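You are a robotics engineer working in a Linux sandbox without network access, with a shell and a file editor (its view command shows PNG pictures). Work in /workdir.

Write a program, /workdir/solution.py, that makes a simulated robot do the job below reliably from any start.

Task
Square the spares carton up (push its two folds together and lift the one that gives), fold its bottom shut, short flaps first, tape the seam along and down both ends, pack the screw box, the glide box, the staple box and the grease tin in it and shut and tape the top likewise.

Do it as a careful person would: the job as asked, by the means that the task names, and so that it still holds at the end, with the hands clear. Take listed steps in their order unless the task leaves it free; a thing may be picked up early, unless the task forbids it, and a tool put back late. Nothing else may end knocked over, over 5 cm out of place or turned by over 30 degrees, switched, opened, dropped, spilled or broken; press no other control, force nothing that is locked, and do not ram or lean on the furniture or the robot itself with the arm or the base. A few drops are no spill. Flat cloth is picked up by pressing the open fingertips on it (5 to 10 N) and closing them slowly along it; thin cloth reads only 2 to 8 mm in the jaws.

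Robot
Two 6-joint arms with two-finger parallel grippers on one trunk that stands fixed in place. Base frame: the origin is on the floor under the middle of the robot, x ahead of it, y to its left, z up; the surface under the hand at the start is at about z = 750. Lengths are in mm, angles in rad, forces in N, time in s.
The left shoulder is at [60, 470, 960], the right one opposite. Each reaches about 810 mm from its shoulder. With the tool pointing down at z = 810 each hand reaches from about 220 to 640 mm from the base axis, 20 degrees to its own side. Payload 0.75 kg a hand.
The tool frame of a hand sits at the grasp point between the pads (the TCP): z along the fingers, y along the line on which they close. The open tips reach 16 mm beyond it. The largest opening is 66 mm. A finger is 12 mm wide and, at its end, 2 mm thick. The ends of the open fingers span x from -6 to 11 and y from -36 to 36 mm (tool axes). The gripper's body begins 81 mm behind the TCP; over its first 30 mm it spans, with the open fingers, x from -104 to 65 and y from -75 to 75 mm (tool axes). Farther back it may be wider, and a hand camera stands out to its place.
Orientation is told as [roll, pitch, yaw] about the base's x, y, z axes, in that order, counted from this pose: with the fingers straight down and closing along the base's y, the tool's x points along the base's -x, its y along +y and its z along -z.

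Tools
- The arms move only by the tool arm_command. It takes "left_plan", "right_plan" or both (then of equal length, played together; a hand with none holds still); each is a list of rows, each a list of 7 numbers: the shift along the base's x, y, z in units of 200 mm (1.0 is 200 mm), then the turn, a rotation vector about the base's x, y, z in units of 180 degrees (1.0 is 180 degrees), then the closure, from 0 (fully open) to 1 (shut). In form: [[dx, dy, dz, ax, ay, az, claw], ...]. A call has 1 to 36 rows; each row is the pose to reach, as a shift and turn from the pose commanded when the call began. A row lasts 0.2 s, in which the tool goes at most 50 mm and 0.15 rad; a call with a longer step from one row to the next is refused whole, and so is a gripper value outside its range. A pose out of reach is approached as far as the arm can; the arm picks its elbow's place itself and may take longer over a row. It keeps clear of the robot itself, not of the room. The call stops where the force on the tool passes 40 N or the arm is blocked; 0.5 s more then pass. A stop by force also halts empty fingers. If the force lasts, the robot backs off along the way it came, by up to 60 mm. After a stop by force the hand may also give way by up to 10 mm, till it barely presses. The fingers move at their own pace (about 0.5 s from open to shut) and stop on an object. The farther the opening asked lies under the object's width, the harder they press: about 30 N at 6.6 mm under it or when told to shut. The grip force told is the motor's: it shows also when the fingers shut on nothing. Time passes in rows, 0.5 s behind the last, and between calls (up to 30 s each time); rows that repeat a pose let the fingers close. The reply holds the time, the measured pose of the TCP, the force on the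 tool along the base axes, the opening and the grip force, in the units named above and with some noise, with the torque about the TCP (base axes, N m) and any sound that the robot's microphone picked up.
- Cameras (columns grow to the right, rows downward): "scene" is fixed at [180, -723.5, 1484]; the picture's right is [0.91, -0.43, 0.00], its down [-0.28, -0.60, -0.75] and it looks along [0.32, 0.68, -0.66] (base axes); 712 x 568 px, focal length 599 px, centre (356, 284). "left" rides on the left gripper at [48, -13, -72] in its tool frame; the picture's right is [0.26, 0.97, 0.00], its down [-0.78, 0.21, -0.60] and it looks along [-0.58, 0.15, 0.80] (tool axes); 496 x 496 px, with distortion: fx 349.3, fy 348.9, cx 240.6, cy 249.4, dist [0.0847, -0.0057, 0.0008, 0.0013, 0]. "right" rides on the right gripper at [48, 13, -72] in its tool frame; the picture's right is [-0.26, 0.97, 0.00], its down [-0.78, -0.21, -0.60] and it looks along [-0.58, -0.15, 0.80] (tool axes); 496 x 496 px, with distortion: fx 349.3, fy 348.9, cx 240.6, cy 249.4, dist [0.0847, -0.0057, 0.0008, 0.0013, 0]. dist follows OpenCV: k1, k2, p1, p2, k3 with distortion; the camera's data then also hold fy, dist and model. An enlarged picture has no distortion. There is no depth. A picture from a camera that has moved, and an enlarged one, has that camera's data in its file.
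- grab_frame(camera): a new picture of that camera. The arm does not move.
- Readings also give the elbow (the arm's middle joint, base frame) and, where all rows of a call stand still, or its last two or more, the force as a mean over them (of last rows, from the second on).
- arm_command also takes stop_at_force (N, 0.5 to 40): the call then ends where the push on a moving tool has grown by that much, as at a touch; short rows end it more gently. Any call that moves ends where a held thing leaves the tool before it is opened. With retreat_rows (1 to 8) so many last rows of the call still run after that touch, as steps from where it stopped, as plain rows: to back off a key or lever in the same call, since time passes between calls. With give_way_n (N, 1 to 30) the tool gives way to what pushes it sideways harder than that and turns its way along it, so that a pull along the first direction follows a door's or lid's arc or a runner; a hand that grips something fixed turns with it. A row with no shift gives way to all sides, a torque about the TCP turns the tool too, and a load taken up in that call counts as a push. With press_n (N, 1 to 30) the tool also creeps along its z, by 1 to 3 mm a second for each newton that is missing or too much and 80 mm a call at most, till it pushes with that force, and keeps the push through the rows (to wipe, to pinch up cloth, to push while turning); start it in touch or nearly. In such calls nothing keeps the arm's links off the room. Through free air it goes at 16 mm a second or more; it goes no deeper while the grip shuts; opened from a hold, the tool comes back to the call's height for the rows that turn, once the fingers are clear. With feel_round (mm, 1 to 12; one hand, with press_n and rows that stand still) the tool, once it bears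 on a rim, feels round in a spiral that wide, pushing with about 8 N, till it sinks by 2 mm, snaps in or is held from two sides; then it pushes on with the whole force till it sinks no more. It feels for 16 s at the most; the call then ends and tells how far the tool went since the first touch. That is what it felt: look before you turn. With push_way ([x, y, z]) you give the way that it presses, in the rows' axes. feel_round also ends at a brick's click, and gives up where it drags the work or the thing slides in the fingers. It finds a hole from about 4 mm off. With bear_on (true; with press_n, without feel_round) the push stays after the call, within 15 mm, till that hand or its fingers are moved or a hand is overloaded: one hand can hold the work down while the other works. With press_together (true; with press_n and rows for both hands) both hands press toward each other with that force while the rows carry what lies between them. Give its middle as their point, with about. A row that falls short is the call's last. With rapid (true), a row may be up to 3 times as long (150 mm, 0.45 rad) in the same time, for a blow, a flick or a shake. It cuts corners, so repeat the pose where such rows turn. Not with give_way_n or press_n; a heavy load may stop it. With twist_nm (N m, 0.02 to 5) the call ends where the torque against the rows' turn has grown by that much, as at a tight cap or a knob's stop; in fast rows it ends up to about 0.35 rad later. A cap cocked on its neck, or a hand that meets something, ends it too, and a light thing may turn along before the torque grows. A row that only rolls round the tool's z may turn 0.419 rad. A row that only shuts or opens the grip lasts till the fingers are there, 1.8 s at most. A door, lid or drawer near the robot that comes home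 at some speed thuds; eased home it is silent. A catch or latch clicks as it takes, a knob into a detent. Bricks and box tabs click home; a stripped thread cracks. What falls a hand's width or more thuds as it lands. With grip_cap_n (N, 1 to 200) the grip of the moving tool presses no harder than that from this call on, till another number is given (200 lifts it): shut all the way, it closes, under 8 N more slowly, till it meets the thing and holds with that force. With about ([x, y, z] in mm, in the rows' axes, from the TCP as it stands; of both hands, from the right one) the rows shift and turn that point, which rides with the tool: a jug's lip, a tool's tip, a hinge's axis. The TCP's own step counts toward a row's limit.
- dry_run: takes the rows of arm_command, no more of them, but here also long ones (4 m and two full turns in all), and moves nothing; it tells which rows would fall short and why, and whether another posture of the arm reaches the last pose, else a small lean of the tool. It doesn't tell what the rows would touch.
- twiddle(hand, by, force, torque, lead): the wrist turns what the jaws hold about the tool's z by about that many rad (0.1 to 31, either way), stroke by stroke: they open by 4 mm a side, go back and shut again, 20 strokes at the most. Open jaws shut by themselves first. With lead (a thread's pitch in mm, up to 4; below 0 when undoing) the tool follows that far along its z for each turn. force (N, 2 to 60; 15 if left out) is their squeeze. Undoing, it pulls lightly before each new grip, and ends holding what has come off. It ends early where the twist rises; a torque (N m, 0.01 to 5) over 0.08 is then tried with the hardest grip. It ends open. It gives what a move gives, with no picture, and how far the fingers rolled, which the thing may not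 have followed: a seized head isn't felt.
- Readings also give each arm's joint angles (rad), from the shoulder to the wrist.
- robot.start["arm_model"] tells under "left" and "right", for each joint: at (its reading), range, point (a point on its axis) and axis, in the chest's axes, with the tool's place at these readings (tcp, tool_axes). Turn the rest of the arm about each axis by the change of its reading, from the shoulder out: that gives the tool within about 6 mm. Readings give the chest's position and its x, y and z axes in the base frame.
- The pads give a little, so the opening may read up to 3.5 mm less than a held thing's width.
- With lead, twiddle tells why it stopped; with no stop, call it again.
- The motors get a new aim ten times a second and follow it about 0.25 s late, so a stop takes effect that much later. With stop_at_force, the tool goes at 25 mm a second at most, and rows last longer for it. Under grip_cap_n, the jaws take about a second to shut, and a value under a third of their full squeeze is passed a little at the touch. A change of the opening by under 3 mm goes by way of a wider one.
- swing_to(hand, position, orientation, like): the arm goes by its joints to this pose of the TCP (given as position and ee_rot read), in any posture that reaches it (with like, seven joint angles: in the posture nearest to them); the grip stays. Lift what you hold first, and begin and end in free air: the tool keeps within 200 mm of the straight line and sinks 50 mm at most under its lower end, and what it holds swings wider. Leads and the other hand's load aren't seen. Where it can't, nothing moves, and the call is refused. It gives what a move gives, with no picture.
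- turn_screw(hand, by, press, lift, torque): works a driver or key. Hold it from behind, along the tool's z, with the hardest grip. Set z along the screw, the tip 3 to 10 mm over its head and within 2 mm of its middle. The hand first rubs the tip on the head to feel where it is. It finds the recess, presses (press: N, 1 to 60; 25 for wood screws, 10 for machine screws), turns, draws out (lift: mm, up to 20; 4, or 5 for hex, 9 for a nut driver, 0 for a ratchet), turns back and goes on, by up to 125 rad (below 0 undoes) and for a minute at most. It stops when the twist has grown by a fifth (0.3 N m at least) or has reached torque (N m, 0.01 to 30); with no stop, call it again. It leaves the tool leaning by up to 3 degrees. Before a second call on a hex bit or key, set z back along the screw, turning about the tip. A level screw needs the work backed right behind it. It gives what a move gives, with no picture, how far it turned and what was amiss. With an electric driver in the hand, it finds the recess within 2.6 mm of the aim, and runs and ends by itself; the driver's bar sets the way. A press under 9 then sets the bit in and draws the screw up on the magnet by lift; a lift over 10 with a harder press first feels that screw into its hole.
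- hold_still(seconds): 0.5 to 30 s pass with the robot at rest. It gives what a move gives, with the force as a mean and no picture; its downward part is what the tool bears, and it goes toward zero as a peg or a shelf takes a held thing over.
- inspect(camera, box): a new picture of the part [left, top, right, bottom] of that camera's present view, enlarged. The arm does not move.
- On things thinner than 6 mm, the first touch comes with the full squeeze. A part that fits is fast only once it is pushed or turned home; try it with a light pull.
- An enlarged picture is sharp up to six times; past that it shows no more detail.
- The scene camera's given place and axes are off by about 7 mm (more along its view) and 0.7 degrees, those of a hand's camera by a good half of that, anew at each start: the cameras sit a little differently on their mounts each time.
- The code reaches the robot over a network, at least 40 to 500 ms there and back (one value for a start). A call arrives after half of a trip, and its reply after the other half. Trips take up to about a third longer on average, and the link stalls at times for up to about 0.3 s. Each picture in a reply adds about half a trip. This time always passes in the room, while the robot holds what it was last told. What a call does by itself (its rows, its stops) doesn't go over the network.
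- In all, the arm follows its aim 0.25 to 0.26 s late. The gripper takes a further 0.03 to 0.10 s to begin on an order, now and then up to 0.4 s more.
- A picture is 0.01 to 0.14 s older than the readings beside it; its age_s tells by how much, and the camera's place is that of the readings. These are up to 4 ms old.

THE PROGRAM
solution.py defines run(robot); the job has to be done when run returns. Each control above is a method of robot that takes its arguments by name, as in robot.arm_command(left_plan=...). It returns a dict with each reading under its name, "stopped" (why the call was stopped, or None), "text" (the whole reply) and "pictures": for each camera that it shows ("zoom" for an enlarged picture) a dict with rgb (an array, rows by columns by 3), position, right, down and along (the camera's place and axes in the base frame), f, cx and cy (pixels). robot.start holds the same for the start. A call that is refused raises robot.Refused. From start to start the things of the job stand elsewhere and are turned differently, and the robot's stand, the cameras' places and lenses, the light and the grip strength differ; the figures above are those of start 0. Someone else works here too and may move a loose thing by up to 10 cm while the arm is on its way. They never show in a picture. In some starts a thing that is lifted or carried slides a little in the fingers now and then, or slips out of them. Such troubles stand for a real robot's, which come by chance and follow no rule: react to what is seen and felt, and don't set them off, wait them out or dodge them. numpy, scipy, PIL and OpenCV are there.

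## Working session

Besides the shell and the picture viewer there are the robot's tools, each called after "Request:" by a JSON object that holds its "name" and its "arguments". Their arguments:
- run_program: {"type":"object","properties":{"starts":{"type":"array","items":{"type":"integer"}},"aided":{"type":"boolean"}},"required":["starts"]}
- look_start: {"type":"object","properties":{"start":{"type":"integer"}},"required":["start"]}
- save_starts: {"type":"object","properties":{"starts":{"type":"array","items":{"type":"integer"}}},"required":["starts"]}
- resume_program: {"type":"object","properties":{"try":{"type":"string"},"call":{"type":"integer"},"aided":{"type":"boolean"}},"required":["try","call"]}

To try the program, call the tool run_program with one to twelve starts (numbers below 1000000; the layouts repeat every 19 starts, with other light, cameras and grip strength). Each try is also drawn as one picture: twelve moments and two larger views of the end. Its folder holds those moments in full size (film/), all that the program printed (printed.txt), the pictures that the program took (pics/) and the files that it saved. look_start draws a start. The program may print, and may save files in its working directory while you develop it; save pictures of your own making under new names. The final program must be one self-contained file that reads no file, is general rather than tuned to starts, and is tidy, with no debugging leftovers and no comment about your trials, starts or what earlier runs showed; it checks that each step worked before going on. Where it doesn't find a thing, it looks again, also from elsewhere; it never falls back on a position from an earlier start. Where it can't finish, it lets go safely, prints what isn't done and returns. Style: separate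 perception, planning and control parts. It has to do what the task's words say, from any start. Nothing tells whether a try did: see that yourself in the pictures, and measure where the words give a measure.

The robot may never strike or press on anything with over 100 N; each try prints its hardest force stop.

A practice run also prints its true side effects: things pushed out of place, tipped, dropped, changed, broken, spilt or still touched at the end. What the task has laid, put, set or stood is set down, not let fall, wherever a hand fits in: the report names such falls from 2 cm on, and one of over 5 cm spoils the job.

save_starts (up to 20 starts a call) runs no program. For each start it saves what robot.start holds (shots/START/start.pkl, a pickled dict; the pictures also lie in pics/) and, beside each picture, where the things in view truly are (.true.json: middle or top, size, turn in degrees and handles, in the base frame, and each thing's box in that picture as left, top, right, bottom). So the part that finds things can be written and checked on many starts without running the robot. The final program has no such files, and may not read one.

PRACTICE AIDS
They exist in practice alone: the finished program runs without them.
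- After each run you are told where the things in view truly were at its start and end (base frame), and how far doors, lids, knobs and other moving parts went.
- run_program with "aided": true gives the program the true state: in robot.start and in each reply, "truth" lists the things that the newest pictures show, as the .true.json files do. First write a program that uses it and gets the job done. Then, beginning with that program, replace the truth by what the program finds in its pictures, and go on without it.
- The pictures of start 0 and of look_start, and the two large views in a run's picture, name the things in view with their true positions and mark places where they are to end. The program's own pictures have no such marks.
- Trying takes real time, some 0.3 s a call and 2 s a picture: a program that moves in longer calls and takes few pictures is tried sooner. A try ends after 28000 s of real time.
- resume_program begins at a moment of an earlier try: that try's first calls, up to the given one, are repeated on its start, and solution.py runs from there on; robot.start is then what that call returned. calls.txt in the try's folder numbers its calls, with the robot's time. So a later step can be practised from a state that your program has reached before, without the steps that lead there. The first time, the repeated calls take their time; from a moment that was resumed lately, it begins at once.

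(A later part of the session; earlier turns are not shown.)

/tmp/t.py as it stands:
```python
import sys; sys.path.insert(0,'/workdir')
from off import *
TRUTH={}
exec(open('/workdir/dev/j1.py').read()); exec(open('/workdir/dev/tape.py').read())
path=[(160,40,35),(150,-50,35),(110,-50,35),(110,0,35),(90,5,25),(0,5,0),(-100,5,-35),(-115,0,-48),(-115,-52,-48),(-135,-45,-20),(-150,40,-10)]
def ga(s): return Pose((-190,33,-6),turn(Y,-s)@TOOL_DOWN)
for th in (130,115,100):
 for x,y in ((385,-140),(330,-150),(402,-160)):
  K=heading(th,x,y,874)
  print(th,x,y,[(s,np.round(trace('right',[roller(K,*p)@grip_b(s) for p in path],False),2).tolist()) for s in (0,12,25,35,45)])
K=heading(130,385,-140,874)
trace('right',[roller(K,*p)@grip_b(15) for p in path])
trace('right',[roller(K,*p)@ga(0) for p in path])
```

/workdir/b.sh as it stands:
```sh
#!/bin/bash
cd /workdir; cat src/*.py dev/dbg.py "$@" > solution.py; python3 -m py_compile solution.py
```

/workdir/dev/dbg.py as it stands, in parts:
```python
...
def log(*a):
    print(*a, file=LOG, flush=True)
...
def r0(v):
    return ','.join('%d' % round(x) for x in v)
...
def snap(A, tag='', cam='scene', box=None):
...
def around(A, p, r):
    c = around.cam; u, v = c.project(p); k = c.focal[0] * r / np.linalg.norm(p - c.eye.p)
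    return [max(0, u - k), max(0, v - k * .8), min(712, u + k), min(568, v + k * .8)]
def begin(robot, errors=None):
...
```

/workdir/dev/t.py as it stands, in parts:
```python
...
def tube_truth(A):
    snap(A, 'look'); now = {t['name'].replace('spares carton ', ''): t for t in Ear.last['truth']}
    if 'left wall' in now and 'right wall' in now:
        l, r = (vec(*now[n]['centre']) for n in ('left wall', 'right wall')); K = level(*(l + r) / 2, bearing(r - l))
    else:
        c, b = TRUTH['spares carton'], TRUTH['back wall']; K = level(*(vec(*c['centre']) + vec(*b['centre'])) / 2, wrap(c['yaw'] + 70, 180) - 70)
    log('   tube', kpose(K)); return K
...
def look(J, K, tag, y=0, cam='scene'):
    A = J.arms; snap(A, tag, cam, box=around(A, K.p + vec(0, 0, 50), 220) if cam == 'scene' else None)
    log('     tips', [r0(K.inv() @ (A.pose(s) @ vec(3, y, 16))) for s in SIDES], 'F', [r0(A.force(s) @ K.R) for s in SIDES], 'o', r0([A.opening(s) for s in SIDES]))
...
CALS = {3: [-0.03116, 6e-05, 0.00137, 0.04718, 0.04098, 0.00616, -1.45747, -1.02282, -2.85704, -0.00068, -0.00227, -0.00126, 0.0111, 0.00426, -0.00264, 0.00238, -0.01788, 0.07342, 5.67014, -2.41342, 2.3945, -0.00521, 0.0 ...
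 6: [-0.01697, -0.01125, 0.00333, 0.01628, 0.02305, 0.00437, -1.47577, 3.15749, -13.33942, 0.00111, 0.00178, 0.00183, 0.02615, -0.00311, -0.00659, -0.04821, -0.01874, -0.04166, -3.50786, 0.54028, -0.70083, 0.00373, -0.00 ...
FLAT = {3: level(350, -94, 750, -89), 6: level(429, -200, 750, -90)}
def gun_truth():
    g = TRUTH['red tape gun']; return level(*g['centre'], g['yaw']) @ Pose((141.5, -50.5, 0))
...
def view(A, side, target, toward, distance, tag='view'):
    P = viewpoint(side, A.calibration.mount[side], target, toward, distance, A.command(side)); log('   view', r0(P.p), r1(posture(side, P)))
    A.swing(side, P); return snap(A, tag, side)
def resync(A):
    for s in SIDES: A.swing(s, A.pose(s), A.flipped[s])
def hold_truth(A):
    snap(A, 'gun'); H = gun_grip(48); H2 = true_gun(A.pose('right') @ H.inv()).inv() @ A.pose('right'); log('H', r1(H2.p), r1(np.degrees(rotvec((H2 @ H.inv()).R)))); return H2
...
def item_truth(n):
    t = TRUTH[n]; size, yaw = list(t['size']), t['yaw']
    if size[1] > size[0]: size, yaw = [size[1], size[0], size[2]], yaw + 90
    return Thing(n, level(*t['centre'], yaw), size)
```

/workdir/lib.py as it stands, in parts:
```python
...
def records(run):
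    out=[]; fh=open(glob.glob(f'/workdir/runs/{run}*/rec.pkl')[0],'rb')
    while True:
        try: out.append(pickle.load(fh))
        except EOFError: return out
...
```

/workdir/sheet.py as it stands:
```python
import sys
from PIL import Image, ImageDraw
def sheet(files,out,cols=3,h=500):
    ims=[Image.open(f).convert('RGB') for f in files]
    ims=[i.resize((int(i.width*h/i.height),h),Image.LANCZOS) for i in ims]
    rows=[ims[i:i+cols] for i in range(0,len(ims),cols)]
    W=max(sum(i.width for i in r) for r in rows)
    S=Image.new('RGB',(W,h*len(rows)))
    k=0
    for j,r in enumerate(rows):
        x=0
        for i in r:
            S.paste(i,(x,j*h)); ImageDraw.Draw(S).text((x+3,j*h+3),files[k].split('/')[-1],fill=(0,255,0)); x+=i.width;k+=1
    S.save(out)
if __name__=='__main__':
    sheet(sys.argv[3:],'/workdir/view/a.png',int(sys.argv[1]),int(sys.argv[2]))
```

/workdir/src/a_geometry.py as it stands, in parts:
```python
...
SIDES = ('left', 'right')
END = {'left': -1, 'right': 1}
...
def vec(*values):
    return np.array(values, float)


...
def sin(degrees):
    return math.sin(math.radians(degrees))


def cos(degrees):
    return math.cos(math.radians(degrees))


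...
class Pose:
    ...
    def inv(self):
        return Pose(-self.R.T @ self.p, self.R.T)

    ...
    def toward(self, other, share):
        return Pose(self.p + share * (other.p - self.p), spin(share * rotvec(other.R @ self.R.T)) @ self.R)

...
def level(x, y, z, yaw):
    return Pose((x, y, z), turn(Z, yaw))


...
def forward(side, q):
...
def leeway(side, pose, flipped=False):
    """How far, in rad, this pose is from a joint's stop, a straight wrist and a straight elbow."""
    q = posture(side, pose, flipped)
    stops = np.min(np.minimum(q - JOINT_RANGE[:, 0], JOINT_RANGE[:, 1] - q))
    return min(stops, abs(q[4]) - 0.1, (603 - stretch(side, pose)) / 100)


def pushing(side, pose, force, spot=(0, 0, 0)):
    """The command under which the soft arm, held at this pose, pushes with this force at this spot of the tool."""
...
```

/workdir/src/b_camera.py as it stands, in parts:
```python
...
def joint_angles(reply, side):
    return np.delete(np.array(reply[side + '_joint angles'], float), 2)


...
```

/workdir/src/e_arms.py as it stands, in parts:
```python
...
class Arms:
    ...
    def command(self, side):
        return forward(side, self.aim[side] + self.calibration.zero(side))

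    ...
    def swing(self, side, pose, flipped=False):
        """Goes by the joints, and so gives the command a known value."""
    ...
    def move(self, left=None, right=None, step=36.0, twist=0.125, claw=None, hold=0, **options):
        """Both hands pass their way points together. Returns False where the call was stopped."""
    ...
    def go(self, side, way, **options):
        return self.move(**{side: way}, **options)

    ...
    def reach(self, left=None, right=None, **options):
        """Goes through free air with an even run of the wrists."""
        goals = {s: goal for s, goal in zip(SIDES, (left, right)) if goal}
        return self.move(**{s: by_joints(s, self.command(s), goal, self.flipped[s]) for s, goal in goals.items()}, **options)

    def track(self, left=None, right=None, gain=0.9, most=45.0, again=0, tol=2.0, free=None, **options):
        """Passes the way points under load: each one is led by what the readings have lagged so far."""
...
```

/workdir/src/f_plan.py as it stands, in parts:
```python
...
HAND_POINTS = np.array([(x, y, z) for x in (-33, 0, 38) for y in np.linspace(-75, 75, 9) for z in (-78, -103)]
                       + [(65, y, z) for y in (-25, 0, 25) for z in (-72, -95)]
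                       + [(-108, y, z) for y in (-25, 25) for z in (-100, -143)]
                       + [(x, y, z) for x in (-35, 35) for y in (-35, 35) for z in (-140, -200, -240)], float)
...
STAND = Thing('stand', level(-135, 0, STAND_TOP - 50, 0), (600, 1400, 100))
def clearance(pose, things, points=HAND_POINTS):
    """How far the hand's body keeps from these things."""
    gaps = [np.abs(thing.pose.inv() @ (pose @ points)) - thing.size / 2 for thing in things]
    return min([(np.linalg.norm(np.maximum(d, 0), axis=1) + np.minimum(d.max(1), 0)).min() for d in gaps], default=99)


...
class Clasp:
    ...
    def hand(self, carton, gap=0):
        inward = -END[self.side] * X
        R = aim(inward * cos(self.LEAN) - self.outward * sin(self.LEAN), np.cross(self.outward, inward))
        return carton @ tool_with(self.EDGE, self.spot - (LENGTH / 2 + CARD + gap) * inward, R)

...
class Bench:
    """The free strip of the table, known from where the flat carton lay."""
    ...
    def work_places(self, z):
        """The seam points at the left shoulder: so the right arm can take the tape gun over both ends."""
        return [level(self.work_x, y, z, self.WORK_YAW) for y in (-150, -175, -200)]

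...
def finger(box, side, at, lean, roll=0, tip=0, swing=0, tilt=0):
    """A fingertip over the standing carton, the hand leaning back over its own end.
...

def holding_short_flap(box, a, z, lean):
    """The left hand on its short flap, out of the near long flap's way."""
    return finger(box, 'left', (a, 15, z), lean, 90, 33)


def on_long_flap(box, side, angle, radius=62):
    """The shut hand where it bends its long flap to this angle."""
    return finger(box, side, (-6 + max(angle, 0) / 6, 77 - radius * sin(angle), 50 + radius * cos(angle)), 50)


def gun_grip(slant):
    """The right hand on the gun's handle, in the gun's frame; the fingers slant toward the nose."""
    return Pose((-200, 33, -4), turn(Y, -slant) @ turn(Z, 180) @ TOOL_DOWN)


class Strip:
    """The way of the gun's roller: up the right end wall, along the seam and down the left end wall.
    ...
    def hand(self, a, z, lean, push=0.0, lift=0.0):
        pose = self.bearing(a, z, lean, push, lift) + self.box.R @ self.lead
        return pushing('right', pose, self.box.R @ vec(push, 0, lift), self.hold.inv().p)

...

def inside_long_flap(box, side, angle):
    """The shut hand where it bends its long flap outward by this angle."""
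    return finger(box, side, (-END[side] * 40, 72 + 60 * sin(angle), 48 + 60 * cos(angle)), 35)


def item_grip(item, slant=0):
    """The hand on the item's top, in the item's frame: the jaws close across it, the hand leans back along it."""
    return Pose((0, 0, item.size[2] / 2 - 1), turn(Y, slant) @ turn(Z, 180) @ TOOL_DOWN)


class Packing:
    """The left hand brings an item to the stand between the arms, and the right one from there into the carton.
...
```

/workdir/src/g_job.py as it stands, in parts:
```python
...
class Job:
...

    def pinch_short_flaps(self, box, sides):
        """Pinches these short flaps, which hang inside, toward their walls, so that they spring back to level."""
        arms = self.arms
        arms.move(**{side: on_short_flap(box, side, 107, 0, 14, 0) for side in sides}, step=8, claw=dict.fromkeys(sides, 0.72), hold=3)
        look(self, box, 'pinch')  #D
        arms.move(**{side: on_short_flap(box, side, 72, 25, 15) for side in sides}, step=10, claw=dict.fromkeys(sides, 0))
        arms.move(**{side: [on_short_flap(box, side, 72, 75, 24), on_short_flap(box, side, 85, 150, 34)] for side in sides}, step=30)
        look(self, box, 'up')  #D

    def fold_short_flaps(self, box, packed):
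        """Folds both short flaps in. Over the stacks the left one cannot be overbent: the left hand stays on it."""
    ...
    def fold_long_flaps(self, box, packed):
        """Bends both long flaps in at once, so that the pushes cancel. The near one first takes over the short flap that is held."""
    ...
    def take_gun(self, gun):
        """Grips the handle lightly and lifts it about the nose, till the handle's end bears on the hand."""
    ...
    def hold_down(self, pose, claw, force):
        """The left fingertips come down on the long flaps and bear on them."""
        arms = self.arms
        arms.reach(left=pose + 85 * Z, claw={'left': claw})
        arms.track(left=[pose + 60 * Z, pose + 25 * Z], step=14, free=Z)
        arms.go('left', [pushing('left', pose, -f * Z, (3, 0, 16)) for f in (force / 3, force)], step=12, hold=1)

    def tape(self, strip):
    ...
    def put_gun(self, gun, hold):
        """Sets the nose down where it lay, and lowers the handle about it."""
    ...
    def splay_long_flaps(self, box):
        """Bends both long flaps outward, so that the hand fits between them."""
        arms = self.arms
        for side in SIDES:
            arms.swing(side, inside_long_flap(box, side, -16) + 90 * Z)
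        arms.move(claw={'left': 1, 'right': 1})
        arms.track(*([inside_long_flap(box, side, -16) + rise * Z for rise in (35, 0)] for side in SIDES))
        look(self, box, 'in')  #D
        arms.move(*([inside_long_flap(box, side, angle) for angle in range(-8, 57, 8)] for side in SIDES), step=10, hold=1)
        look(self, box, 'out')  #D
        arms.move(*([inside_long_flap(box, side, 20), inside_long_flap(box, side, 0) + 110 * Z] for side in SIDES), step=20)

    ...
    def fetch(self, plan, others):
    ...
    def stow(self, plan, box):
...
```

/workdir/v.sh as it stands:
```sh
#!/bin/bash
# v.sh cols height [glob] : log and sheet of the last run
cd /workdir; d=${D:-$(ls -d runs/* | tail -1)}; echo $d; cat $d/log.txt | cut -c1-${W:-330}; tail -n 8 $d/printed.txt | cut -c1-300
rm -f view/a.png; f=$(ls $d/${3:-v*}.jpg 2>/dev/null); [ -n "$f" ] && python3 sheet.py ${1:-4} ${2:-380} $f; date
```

```bash
cd /workdir && W=190 ./v.sh 4 300 'v[12][0-9]*' | grep -v "^take\|^set\|stand" ; ls runs/067*/v*; tail -1 runs/067*/calls.txt
```

```text
runs/067_start3
  snap 1 look bbf=90 fbf=90 lbf=90 lw=89 | ton 401,-115,800 y-71 t90 | gun 408,-536,779 y0 t0
   tube 329,-142,800 yaw -71
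carry [35, -35] 70.50213233154102 330,-150,799 -50.0
    near t=408 ['-121,-1,9', '121,0,9'] ['-1,0,-7', '3,6,-9']
    pressed t=410 ['-113,3,11', '114,-1,9'] ['-11,0,-3', '11,1,0']
      ! out of reach
    down t=413 ['-112,4,22', '114,0,20'] ['-19,5,8', '10,-5,4']
      ! stopped stopped in row 6 (right hand): the arm was blocked (hand on something outside); the comman
  snap 2 look fbf=90 lbf=90 lw=89 rbf=90 | ton 394,-105,800 y-51 t90
   tube 335,-154,800 yaw -51
  snap 3 in bbf=90 fbf=90 lbf=90 lw=89 rbf=90 | ton 394,-105,800 y-51 t90
     tips ['-41,56,106', '-40,-56,104'] F ['2,0,5', '1,1,4'] o 0,0
  snap 4 out bbf=90 btf=-45 fbf=90 ftf=-34 lbf=90 lw=89 | ton 391,-117,800 y-54 t90
     tips ['-41,94,88', '-39,-116,88'] F ['2,-6,10', '-1,5,7'] o 0,0
  snap 5 look bbf=90 btf=-21 fbf=90 ftf=-15 lbf=90 lw=89 | ton 399,-114,800 y-58 t90
   tube 334,-156,800 yaw -58
   view 384,306,1022 [0.7, 0.3, 1.5, -0.5, 1.8, -1.1]
  snap 6 view bbf=90 btf=-21 ftf=-15 lbf=90 lw=89 | ton 399,-114,800 y-58 t90
  snap 8 stowed bbf=90 btf=-21 fbf=90 ftf=-15 lbf=90 lw=89 rbf=90 | ton 399,-114,800 y-58 t90
     tips ['-405,128,198', '-70,0,-5'] F ['3,0,-1', '1,-3,3'] o 66,66
  snap 9 look bbf=90 btf=-21 fbf=90 ftf=-15 lbf=90 lw=89 | ton 399,-114,800 y-58 t90
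   tube 334,-156,800 yaw -58
glide box -70,-1,-15 -148.0 0
  snap 11 stowed bbf=90 btf=-21 fbf=90 ftf=-15 lbf=90 lw=89 rbf=90 | ton 399,-114,800 y-58 t90
     tips ['-404,128,180', '15,-1,-28'] F ['4,0,0', '0,1,3'] o 66,66
  snap 12 look bbf=90 btf=-21 fbf=90 ftf=-15 lw=89 rbf=90 | ton 399,-114,800 y-58 t90
   tube 334,-156,800 yaw -58
screw box 13,-2,-27 -147.0 3
  snap 14 stowed bbf=90 btf=-21 fbf=90 ftf=-15 lbf=90 lw=89 rbf=90 | ton 399,-114,800 y-58 t90
     tips ['-407,127,172', '-64,0,19'] F ['3,0,-1', '1,-3,3'] o 66,66
  snap 15 look bbf=90 btf=-21 fbf=90 ftf=-15 lbf=90 lw=89 | ton 399,-114,800 y-58 t90
   tube 334,-156,800 yaw -58
staple box -61,0,26 -148.0 0
  snap 17 stowed bbf=90 btf=-21 fbf=90 ftf=-15 lbf=90 lw=89 rbf=90 | ton 399,-114,800 y-58 t90
     tips ['-407,128,185', '9,0,12'] F ['3,0,-1', '0,0,3'] o 66,66
  snap 18 look bbf=90 btf=-21 fbf=90 ftf=-15 lbf=90 lw=89 rbf=90 | ton 399,-114,800 y-58 t90
   tube 334,-156,800 yaw -58
grease tin 7,-1,11 167.0 3
PACKED 643.2
  snap 19 short bbf=90 btf=-21 fbf=90 ftf=-15 lbf=90 ltf=86 lw=89 rbf=90 rtf=131 | ton 399,-114,800 y-58 t90
     tips ['-63,16,47', '62,16,7'] F ['4,-1,7', '-1,1,6'] o 66,66
  snap 20 pinch bbf=90 btf=-21 fbf=90 ftf=-15 lbf=90 ltf=92 lw=89 rbf=90 rtf=162 | ton 399,-114,800 y-58 t90
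     tips ['-98,16,32', '102,15,-3'] F ['7,-1,12', '-3,0,-4'] o 66,19
  snap 21 up bbf=90 btf=-21 fbf=90 ftf=-15 lbf=90 ltf=92 lw=89 rbf=90 rtf=90 | ton 399,-114,800 y-58 t90
     tips ['-97,16,32', '112,17,131'] F ['5,-1,12', '1,1,-6'] o 66,66
  snap 22 look bbf=90 btf=-21 fbf=90 ftf=-15 lbf=90 ltf=92 lw=89 rbf=90 rtf=90 | ton 399,-114,800 y-58 t90
   tube 334,-156,800 yaw -57
  snap 23 long bbf=90 ftf=-15 lbf=90 ltf=92 lw=89 rbf=90 rtf=90 | ton 399,-114,800 y-58 t90
     tips ['-97,16,31', '-5,-88,110'] F ['4,-1,13', '-1,-10,0'] o 66,0
  snap 24 long bbf=90 btf=29 ftf=-15 lbf=90 ltf=92 lw=89 rbf=90 rtf=90 | ton 399,-114,800 y-58 t90
     tips ['-97,16,33', '-4,-53,104'] F ['4,0,12', '-3,-13,2'] o 66,0
  snap 25 long bbf=90 btf=64 ftf=-15 lbf=90 ltf=92 lw=89 rbf=90 rtf=90 | ton 399,-114,800 y-58 t90 | gun 408,-536,779 y0 t0
     tips ['-97,16,33', '3,-25,79'] F ['4,0,12', '-1,-9,7'] o 66,0
  snap 26 off bbf=90 btf=31 ftf=-15 lbf=90 ltf=92 lw=89 rbf=90 rtf=90 | ton 399,-114,800 y-58 t90 | gun 408,-536,779 y0 t0
     tips ['-97,16,33', '26,-39,144'] F ['3,0,13', '0,1,-6'] o 66,0
  snap 27 free bbf=90 btf=30 ftf=-15 lbf=90 ltf=83 lw=89 rbf=90 rtf=90 | ton 399,-114,800 y-58 t90 | gun 408,-536,779 y0 t0
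     tips ['-115,17,141', '26,-38,145'] F ['14,-3,-1', '0,1,-6'] o 66,0
  snap 28 long bbf=90 btf=29 ftf=4 lbf=90 ltf=83 lw=89 rbf=90 rtf=90 | ton 399,-114,800 y-58 t90
     tips ['6,86,115', '-3,-67,109'] F ['20,1,-2', '-1,-8,0'] o 0,0
  snap 29 long bbf=90 btf=58 ftf=44 lbf=90 ltf=88 lw=89 rbf=90 rtf=90 | ton 399,-114,800 y-58 t90
     tips ['1,44,90', '1,-29,83'] F ['3,2,9', '-1,-10,7'] o 0,0
  snap 30 long bbf=90 btf=90 ftf=90 lbf=90 ltf=90 lw=89 rbf=90 rtf=90 | ton 399,-114,800 y-58 t90 | gun 408,-536,779 y0 t0
     tips ['-5,15,53', '6,-9,53'] F ['-1,-3,12', '1,1,27'] o 0,0
  snap 31 off bbf=90 btf=48 ftf=47 lbf=90 ltf=88 lw=89 rbf=90 rtf=90 | ton 399,-114,800 y-58 t90
     tips ['-24,38,145', '25,-39,144'] F ['2,0,-6', '-1,2,-6'] o 0,0
  snap 32 look bbf=90 btf=48 ftf=47 ltf=88 lw=89 rbf=90 rtf=90 | ton 399,-114,800 y-58 t90 | gun 408,-536,779 y0 t0
   tube 334,-156,800 yaw -58
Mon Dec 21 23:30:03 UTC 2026
runs/067_start3/v01_look.jpg
runs/067_start3/v02_look.jpg
runs/067_start3/v03_in.jpg
runs/067_start3/v04_out.jpg
runs/067_start3/v05_look.jpg
runs/067_start3/v06_view.jpg
runs/067_start3/v07_stand.jpg
runs/067_start3/v08_stowed.jpg
runs/067_start3/v09_look.jpg
runs/067_start3/v10_stand.jpg
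runs/067_start3/v11_stowed.jpg
runs/067_start3/v12_look.jpg
runs/067_start3/v13_stand.jpg
runs/067_start3/v14_stowed.jpg
runs/067_start3/v15_look.jpg
runs/067_start3/v16_stand.jpg
runs/067_start3/v17_stowed.jpg
runs/067_start3/v18_look.jpg
runs/067_start3/v19_short.jpg
runs/067_start3/v20_pinch.jpg
runs/067_start3/v21_up.jpg
runs/067_start3/v22_look.jpg
runs/067_start3/v23_long.jpg
runs/067_start3/v24_long.jpg
runs/067_start3/v25_long.jpg
runs/067_start3/v26_off.jpg
runs/067_start3/v27_free.jpg
runs/067_start3/v28_long.jpg
runs/067_start3/v29_long.jpg
runs/067_start3/v30_long.jpg
runs/067_start3/v31_off.jpg
runs/067_start3/v32_look.jpg
408 705.9 s grab_frame
```

```bash
cd /workdir && d=runs/067_start3; python3 sheet.py 4 300 $d/v19* $d/v21* $d/v25* $d/v27* $d/v28* $d/v29* $d/v30* $d/v31*; grep -n "" $d/calls.txt | sed -n '213,232p' | cut -c1-200
```

```text
213:213 396.6 s grab_frame
214:214 397.0 s grab_frame
215:215 397.5 s grab_frame
216:216 398.6 s swing_to
217:217 399.7 s swing_to
218:218 400.0 s grab_frame
219:219 401.4 s swing_to
220:220 403.4 s swing_to
221:221 405.4 s arm_command
222:222 406.4 s arm_command
223:223 407.5 s arm_command
224:224 409.7 s arm_command
225:225 412.3 s arm_command
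226:226 413.3 s arm_command
227:227 415.2 s arm_command
228:228 416.8 s arm_command
229:229 417.1 s grab_frame
230:230 419.8 s swing_to
231:231 424.0 s swing_to
232:232 425.4 s arm_command
```

View /workdir/view/a.png

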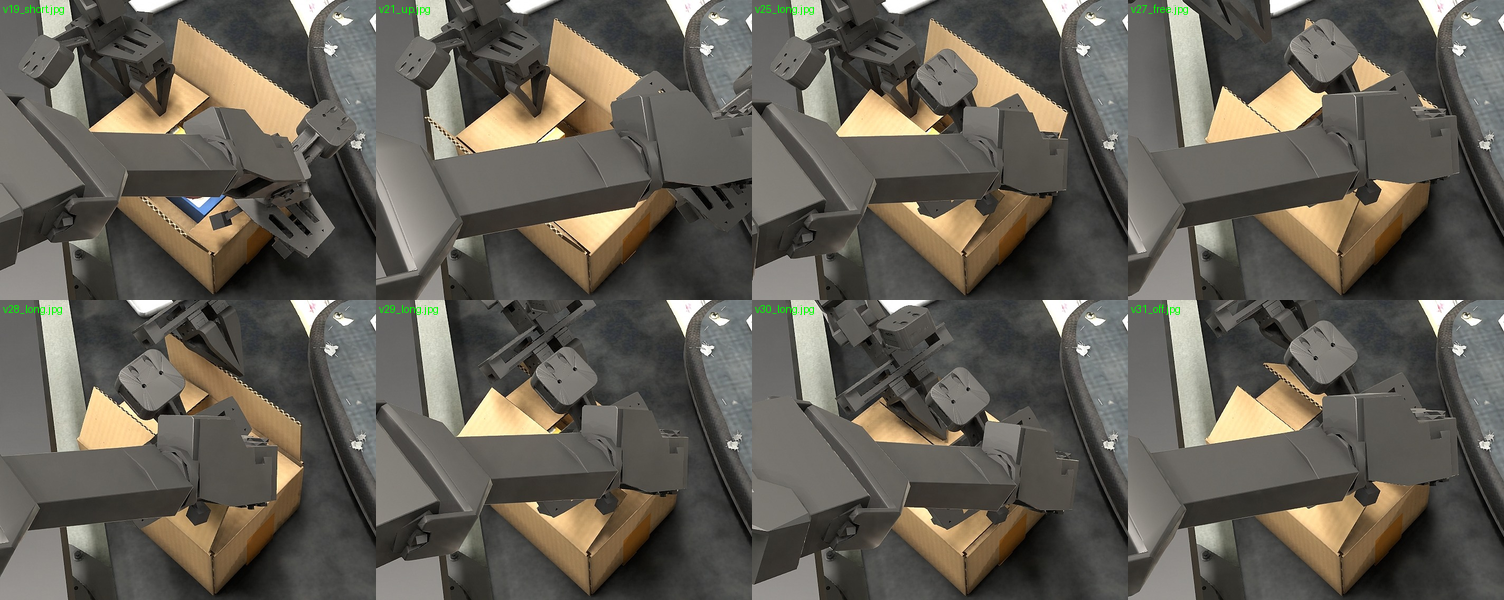

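```bash
cd /workdir && cat > /tmp/q.py <<'E'
exec(open('lib.py').read())
R=records('067')
for name,k,r,sent,err in R[4:16]:
    print(name, {a:b for a,b in r.items() if 'reach' in a}, r.get('stopped'))
    if 'left_joint angles' in r: print('    ',joint_angles(r,'left'),joint_angles(r,'right'), r['left_position'], r['right_position'])
ST=STAND
for s,q in (('left',joint_angles(R[12][2],'left')),('right',joint_angles(R[13][2],'right'))):
    P=forward(s,q); pts=P@HAND_POINTS; print(P.p,clearance(P,[ST]),pts[np.argsort(pts[:,2])[:4]])
E
python3 /tmp/q.py; ls runs/067*/film; python3 sheet.py 2 500 runs/067_start3/v02* 
```

```text
swing_to {} None
     [ 0.92  0.28  2.14 -1.25 -0.7   1.46] [ 0.07  0.62  1.49 -2.3  -1.78  1.42] [248.9, 21.9, 918.2] [427.5, -300.0, 923.0]
swing_to {} None
     [ 0.92  0.28  2.14 -1.25 -0.7   1.45] [-0.07  0.26  2.19 -1.92 -1.25 -0.01] [248.0, 22.1, 918.3] [386.4, -315.7, 914.1]
arm_command {} None
     [ 0.94  0.65  2.01 -0.97 -0.8   1.11] [ 0.01  0.56  2.23 -1.71 -1.12 -0.37] [261.1, -8.5, 814.3] [375.9, -288.5, 810.9]
arm_command {} None
     [ 0.95  0.66  1.97 -0.98 -0.79  1.13] [ 0.04  0.56  2.24 -1.69 -1.11 -0.38] [264.2, -18.2, 815.6] [374.3, -278.7, 811.1]
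arm_command {} None
     [ 0.95  0.66  1.97 -0.99 -0.79  1.15] [ 0.05  0.55  2.24 -1.67 -1.1  -0.38] [262.3, -20.2, 817.3] [373.3, -276.1, 810.9]
arm_command {} None
     [ 0.96  0.67  1.93 -0.99 -0.78  1.18] [ 0.07  0.55  2.25 -1.66 -1.1  -0.39] [267.8, -27.8, 820.0] [370.3, -269.7, 811.3]
arm_command {} None
     [ 1.24  0.61  2.   -0.05 -0.62  0.68] [ 0.11  0.68  1.82 -2.03 -1.32 -0.14] [233.2, -58.6, 833.6] [414.4, -255.8, 825.7]
arm_command {'left hand out of reach, approached as far as the arm can': "row 1 (row 1: the arm would meet the robot's body; short by 4.0 mm and 0.0 rad)"} None
     [ 1.25  0.61  2.   -0.04 -0.63  0.68] [ 0.11  0.69  1.81 -2.03 -1.32 -0.14] [233.3, -58.8, 833.1] [414.6, -255.5, 822.5]
arm_command {} stopped in row 6 (right hand): the arm was blocked (hand on something outside); the commanded pose is now the measured one
     [ 1.24  0.65  1.98 -0.04 -0.66  0.69] [ 0.1   0.73  1.8  -2.03 -1.32 -0.15] [235.3, -61.1, 823.4] [417.3, -258.0, 811.5]
arm_command {} None
     [ 1.3   0.24  2.16  0.07 -0.45  0.6 ] [ 0.02  0.52  1.66 -2.12 -1.52  0.11] [204.3, -26.1, 943.3] [450.7, -292.1, 927.2]
grab_frame {} None
swing_to {} None
     [ 1.17  0.57  1.04 -0.21  0.91  0.29] [ 0.02  0.52  1.66 -2.12 -1.53  0.11] [338.5, -93.7, 1005.7] [451.0, -292.2, 928.2]
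[235.48 -60.98 823.06] -10.678512089579556 [[238.7   46.61 783.47]
 [188.1   20.92 790.18]
 [231.82  68.55 793.29]
 [226.03  37.85 794.17]]
[ 450.9  -291.87  927.02] 260.56781729282875 [[ 459.08 -400.28  890.52]
 [ 466.03 -421.52  901.73]
 [ 469.79 -390.51  902.41]
 [ 506.83 -371.28  902.52]]
00_396s.png
01_397s.png
02_417s.png
03_434s.png
04_461s.png
05_489s.png
06_516s.png
07_567s.png
08_617s.png
09_643s.png
10_700s.png
11_706s.png
```

View /workdir/view/a.png

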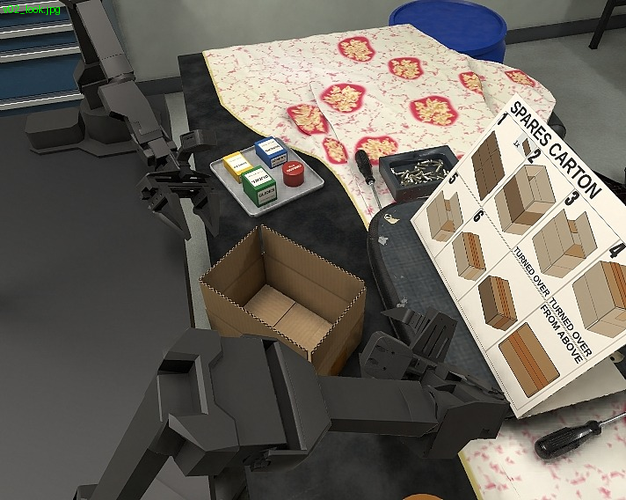

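```bash
cd /workdir && python3 - <<'E'
p='src/f_plan.py'; s=open(p).read()
s=s.replace('''def holding_short_flap(''','''def astride_short_flap(box, side):
    """The jaws on both sides of the upright short flap's edge."""
    return finger(box, side, (108, 0, 100), 16, 90)


def holding_short_flap(''')
a=s.index('def inside_long_flap'); b=s.index('def item_grip')
s=s[:a]+'''def inside_long_flap(box, side, angle, force=0.0):
    """The shut hand where it bends its long flap outward by this angle."""
    pose = finger(box, side, (-END[side] * 30, 72 + 60 * sin(angle), 48 + 60 * cos(angle)), 40)
    return pushing(side, pose, force * (box.R @ vec(0, -END[side] * cos(angle), -sin(angle))), (3, 0, 16))


'''+s[b:]
open(p,'w').write(s)
p='src/g_job.py'; s=open(p).read()
s=s.replace('''    def pinch_short_flaps(''','''    def drag(self, box, goal):
        """Slides the open, empty carton by its short flaps."""
        arms = self.arms
        for side in SIDES:
            arms.swing(side, astride_short_flap(box, side) + 70 * Z)
        arms.move(claw={'left': 0, 'right': 0})
        arms.track(*([astride_short_flap(box, side) + rise * Z for rise in (30, 0)] for side in SIDES), step=20)
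        arms.move(claw={'left': 1, 'right': 1}, hold=3)
        look(self, box, 'drag')  #D
        arms.track(*([astride_short_flap(box.toward(goal, share), side) for share in (0.35, 0.7, 1)] for side in SIDES), step=12, again=1, free=Z)
        look(self, goal, 'dragged')  #D
        arms.move(claw={'left': 0, 'right': 0}, hold=2)
        arms.move(*(astride_short_flap(goal, side) + 70 * Z for side in SIDES))

    def pinch_short_flaps(''')
s=s.replace("[inside_long_flap(box, side, angle) for angle in range(-8, 57, 8)]","[inside_long_flap(box, side, angle, np.clip(angle / 2, 0, 6)) for angle in range(-8, 49, 8)]")
open(p,'w').write(s)
E
cat > /tmp/q.py <<'E'
exec(open('lib.py').read())
for x in (330,365,402):
  for y,yaw in ((-140,-70),(-170,-70),(-200,-70),(-140,-88),(-170,-88),(-150,-50),(-175,-50),(-200,-50)):
    K=level(x,y,799,yaw)
    print(x,y,yaw,[round(leeway(s,astride_short_flap(K,s)+r*Z),2) for s in SIDES for r in (0,70)], [round(leeway(s,P),2) for s in SIDES for P in (inside_long_flap(K,s,-16)+90*Z,inside_long_flap(K,s,48),on_long_flap(K,s,-43)+60*Z,on_long_flap(K,s,105))], [round(leeway('left',holding_short_flap(K,*p)),2) for p in ((160,170,32),(66,60,18),(62,46,18))])
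E
python3 /tmp/q.py | sed 's/np.float64//g; s/[()]//g'
```

```text
330 -140 -70 [0.66, 0.58, 0.97, 0.92] [0.55, 0.5, 0.48, 0.04, 0.99, 0.67, 0.75, 0.72] [0.52, 0.58, 0.55]
330 -170 -70 [0.55, 0.33, 0.98, 0.91] [0.31, 0.42, 0.29, 0.1, 1.03, 0.69, 0.7, 0.67] [0.55, 0.49, 0.45]
330 -200 -70 [0.29, 0.07, 0.99, 0.89] [0.06, 0.22, 0.05, 0.19, 1.02, 0.63, 0.66, 0.63] [0.58, 0.36, 0.33]
330 -140 -88 [0.61, 0.45, 0.83, 1.05] [0.22, 0.14, -0.03, 0.37, 0.73, 0.36, 0.52, 0.64] [0.54, 0.51, 0.48]
330 -170 -88 [0.43, 0.21, 0.84, 1.03] [-0.02, 0.0, -0.25, 0.32, 0.77, 0.4, 0.6, 0.62] [0.61, 0.41, 0.38]
330 -150 -50 [0.59, 0.41, 0.9, 0.76] [0.63, 0.36, 0.32, 0.21, 0.81, 0.85, 0.81, 0.7] [0.62, 0.54, 0.51]
330 -175 -50 [0.41, 0.19, 0.93, 0.76] [0.42, 0.42, 0.39, 0.27, 0.78, 0.8, 0.76, 0.65] [0.66, 0.45, 0.42]
330 -200 -50 [0.18, -0.04, 0.96, 0.76] [0.2, 0.49, 0.46, 0.29, 0.75, 0.76, 0.72, 0.61] [0.7, 0.31, 0.3]
365 -140 -70 [0.6, 0.44, 0.96, 0.88] [0.37, 0.42, 0.3, 0.12, 1.05, 0.73, 0.86, 0.75] [0.55, 0.52, 0.49]
365 -170 -70 [0.41, 0.19, 1.0, 0.87] [0.14, 0.25, 0.08, 0.17, 1.02, 0.77, 0.81, 0.73] [0.58, 0.42, 0.39]
365 -200 -70 [0.15, -0.06, 1.03, 0.86] [-0.1, 0.02, -0.15, 0.24, 0.97, 0.73, 0.77, 0.68] [0.61, 0.21, 0.19]
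365 -140 -88 [0.51, 0.28, 0.86, 1.02] [0.02, 0.0, -0.25, 0.35, 0.78, 0.43, 0.6, 0.67] [0.49, 0.44, 0.41]
365 -170 -88 [0.26, 0.05, 0.87, 1.0] [-0.21, 0.0, -0.47, 0.25, 0.82, 0.47, 0.67, 0.7] [0.56, 0.27, 0.26]
365 -150 -50 [0.52, 0.3, 0.8, 0.7] [0.49, 0.4, 0.36, 0.19, 0.76, 0.87, 0.76, 0.62] [0.61, 0.49, 0.46]
365 -175 -50 [0.3, 0.08, 0.83, 0.7] [0.28, 0.47, 0.43, 0.26, 0.74, 0.82, 0.72, 0.65] [0.64, 0.4, 0.37]
365 -200 -50 [0.07, -0.14, 0.86, 0.7] [0.07, 0.42, 0.29, 0.24, 0.71, 0.77, 0.68, 0.65] [0.69, 0.2, 0.18]
402 -140 -70 [0.49, 0.27, 0.86, 0.82] [0.17, 0.23, 0.06, 0.2, 1.0, 0.8, 0.97, 0.68] [0.6, 0.45, 0.42]
402 -170 -70 [0.24, 0.03, 0.9, 0.82] [-0.06, 0.02, -0.15, 0.26, 0.96, 0.83, 0.93, 0.7] [0.62, 0.29, 0.27]
402 -200 -70 [-0.01, -0.22, 0.92, 0.81] [-0.23, 0.0, -0.38, 0.15, 0.93, 0.85, 0.89, 0.72] [0.66, 0.04, 0.02]
402 -140 -88 [0.3, 0.08, 0.91, 0.98] [-0.21, 0.0, -0.51, 0.26, 0.84, 0.5, 0.67, 0.71] [0.46, 0.3, 0.29]
402 -170 -88 [0.06, -0.14, 0.92, 0.97] [-0.22, 0.0, -0.72, 0.14, 0.87, 0.53, 0.73, 0.75] [0.53, 0.06, 0.05]
402 -150 -50 [0.38, 0.16, 0.69, 0.62] [0.32, 0.46, 0.43, 0.19, 0.7, 0.87, 0.71, 0.54] [0.6, 0.43, 0.4]
402 -175 -50 [0.16, -0.05, 0.72, 0.63] [0.11, 0.42, 0.29, 0.27, 0.68, 0.82, 0.68, 0.56] [0.64, 0.28, 0.26]
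402 -200 -50 [-0.06, -0.26, 0.75, 0.63] [-0.09, 0.26, 0.09, 0.17, 0.66, 0.77, 0.65, 0.58] [0.69, 0.05, 0.04]
```

```bash
cd /workdir && cat >> dev/t.py <<'E'
def taped(A, J, K):
    top = Strip.TOP
    A.swing('left', finger(K, 'left', (40, 0, 170), 44)); view(A, 'right', vec(410, -520, 780), -Z, 400); G = gun_truth()
    J.take_gun(G); A.go('right', A.command('right') + (1130 - A.command('right').p[2]) * Z)
    S = Strip(K, gun_grip(48)); A.reach(right=S.hand(S.WALL + 60, -50, 24) + 150 * Z); A.go('right', S.hand(S.WALL + 60, -50, 24) + 40 * Z)
    S.hold = hold_truth(A)
    J.hold_down(finger(K, 'left', (25, 0, top), 44), 0, 16); S.box = K = tube_truth(A)
    J.tape(S)
    A.move(A.pose('left') + 100 * Z, A.pose('right') + 130 * Z); snap(A, 'end', box=around(A, K.p + vec(0, 0, 50), 200))
    A.reach(right=S.hand(120, 120, 0), claw={'left': 0}); view(A, 'left', K @ vec(-113, 0, 10), K.R @ vec(1, 0, -1.2), 230)
    J.put_gun(G, S.hold)
E
cat > dev/x1.py <<'E'
def run(robot):
    A = begin(robot, CALS[3]); J = Job(A, None); resync(A)
    B = Bench(FLAT[3]); K = tube_truth(A); K.p[2] = 799
    J.drag(K, B.work_places(799)[0]); K = tube_truth(A)
    J.splay_long_flaps(K); K = tube_truth(A)
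    view(A, 'left', vec(384, 304, 780), -Z, 330)
    left = {n: item_truth(n) for n in Packing.PLACES}
    for n in Packing.PLACES:
        P = Packing(left.pop(n)); J.fetch(P, list(left.values())); snap(A, 'stand'); P.on_stand.p[:2] = TRUTH[n]['centre'][:2]
        J.stow(P, K); K = tube_truth(A); log(n, r0(K.inv() @ vec(*TRUTH[n]['centre'])), TRUTH[n]['yaw'], TRUTH[n]['tilt'])
    log('PACKED', A.last['t'])
    J.fold_short_flaps(K, True); K = tube_truth(A); J.fold_long_flaps(K, True); K = tube_truth(A)
    log('FOLDED', A.last['t'])
    taped(A, J, K)
    view(A, 'right', K @ vec(113, 0, 10), K.R @ vec(-1, 0, -1.2), 230)
E
./b.sh dev/t.py dev/x1.py && echo built
```

```text
built
```

Request:
{"name": "resume_program", "arguments": {"try": "065_start3", "call": 212, "aided": true}}

```text
start 3: the program ran to its end; ended at 866 s after 277 calls; force stops 1, the hardest at 40 N; side effects: none; picture: runs/068_start3/film.png
truly, at the start (base frame, mm): spares carton middle [350.0, -94.0, 752.0], turned -89.0 degrees; screw box middle [411.0, 369.0, 771.0], turned -161.0 degrees; spares carton inside top [308.0, -95.0, 828.0], turned -89.0 degrees; glide box middle [358.0, 240.0, 781.0], turned -161.0 degrees; staple box middle [324.0, 336.0, 768.0], turned -161.0 degrees; grease tin middle [445.0, 270.0, 774.0], turned -161.0 degrees; spares carton left bottom flap middle [267.0, -61.0, 758.0], turned to 0.0 degrees (shut 90.0, open 0.0); spares carton left wall middle [349.0, -59.0, 758.0], turned to 2.0 degrees (shut 90.0, open 0.0); spares carton front bottom flap middle [264.0, -96.0, 752.0], turned to 0.0 degrees (shut 90.0, open 0.0); picking tray middle [384.0, 304.0, 757.0], turned -161.0 degrees; spares carton left top flap middle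 [431.0, -57.0, 758.0], turned to 0.0 degrees (shut 90.0, open 0.0); spares carton front top flap middle [436.0, -92.0, 752.0], turned to 0.0 degrees (shut 90.0, open 0.0); spares carton back bottom flap middle [268.0, -246.0, 761.0], turned to 0.0 degrees (shut 90.0, open 0.0); spares carton back wall middle [354.0, -244.0, 761.0], turned to 178.0 degrees (shut 90.0, open 0.0); spares carton right bottom flap middle [272.0, -281.0, 754.0], turned to -0.0 degrees (shut 90.0, open 0.0); spares carton right wall middle [355.0, -279.0, 754.0], turned to 2.0 degrees (shut 90.0, open 0.0)
truly, at the end (base frame, mm): spares carton middle [388.0, -78.0, 800.0], turned -29.0 degrees; screw box middle [415.0, 370.0, 771.0], turned -162.0 degrees; spares carton right top flap middle [417.0, -182.0, 845.0], turned to 89.2 degrees (shut 90.0, open 0.0); spares carton right wall middle [451.0, -200.0, 800.0], turned to 89.0 degrees (shut 90.0, open 0.0); spares carton left wall middle [254.0, -93.0, 800.0], turned to 89.0 degrees (shut 90.0, open 0.0); spares carton left top flap middle [288.0, -111.0, 847.0], turned to 86.3 degrees (shut 90.0, open 0.0); spares carton back top flap middle [331.0, -188.0, 872.0], turned to 51.2 degrees (shut 90.0, open 0.0); spares carton back wall middle [317.0, -215.0, 800.0], turned to 91.0 degrees (shut 90.0, open 0.0); spares carton front top flap middle [399.0, -58.0, 879.0], turned to -36.7 degrees (shut 90.0, open 0.0); spares carton back bottom flap middle [335.0, -181.0, 752.0], turned to 89.9 degrees (shut 90.0, open 0.0); carton leaflet middle [720.0, -210.0, 963.0], turned -90.0 degrees; spares carton front bottom flap middle [370.0, -112.0, 752.0], turned to 90.0 degrees (shut 90.0, open 0.0); red tape gun middle [412.0, -543.0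, 779.0], turned -1.0 degrees; flat screwdriver middle [768.0, -442.0, 764.0], turned 6.0 degrees; screw middle [586.0, 24.0, 821.0], turned -90.0 degrees; chair seat middle [778.0, -168.0, 790.0], turned -90.0 degrees
truly, parts that move: spares carton left bottom flap turns from 90 (shut) to 0 (open) degrees: 0 at the start, 0 to 89.9 on the way, 89.7 at the end; spares carton left wall turns from 90 (shut) to 0 (open) degrees: 2 at the start, 2 to 89.2 on the way, 89 at the end; spares carton front bottom flap turns from 90 (shut) to 0 (open) degrees: 0 at the start, 0 to 90.2 on the way, 90 at the end; spares carton left top flap turns from 90 (shut) to 0 (open) degrees: 0 at the start, -6.6 to 92 on the way, 86.3 at the end; spares carton front top flap turns from 90 (shut) to 0 (open) degrees: 0 at the start, -64.7 to 0.4 on the way, -36.7 at the end; spares carton back bottom flap turns from 90 (shut) to 0 (open) degrees: 0 at the start, 0 to 90.1 on the way, 89.9 at the end; spares carton back wall turns from 90 (shut) to 0 (open) degrees: 178 at the start, 90.8 to 178 on the way, 91 at the end; spares carton right bottom flap turns from 90 (shut) to 0 (open) degrees: -0 at the start, -0 to 89.9 on the way, 89.7 at the end
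```

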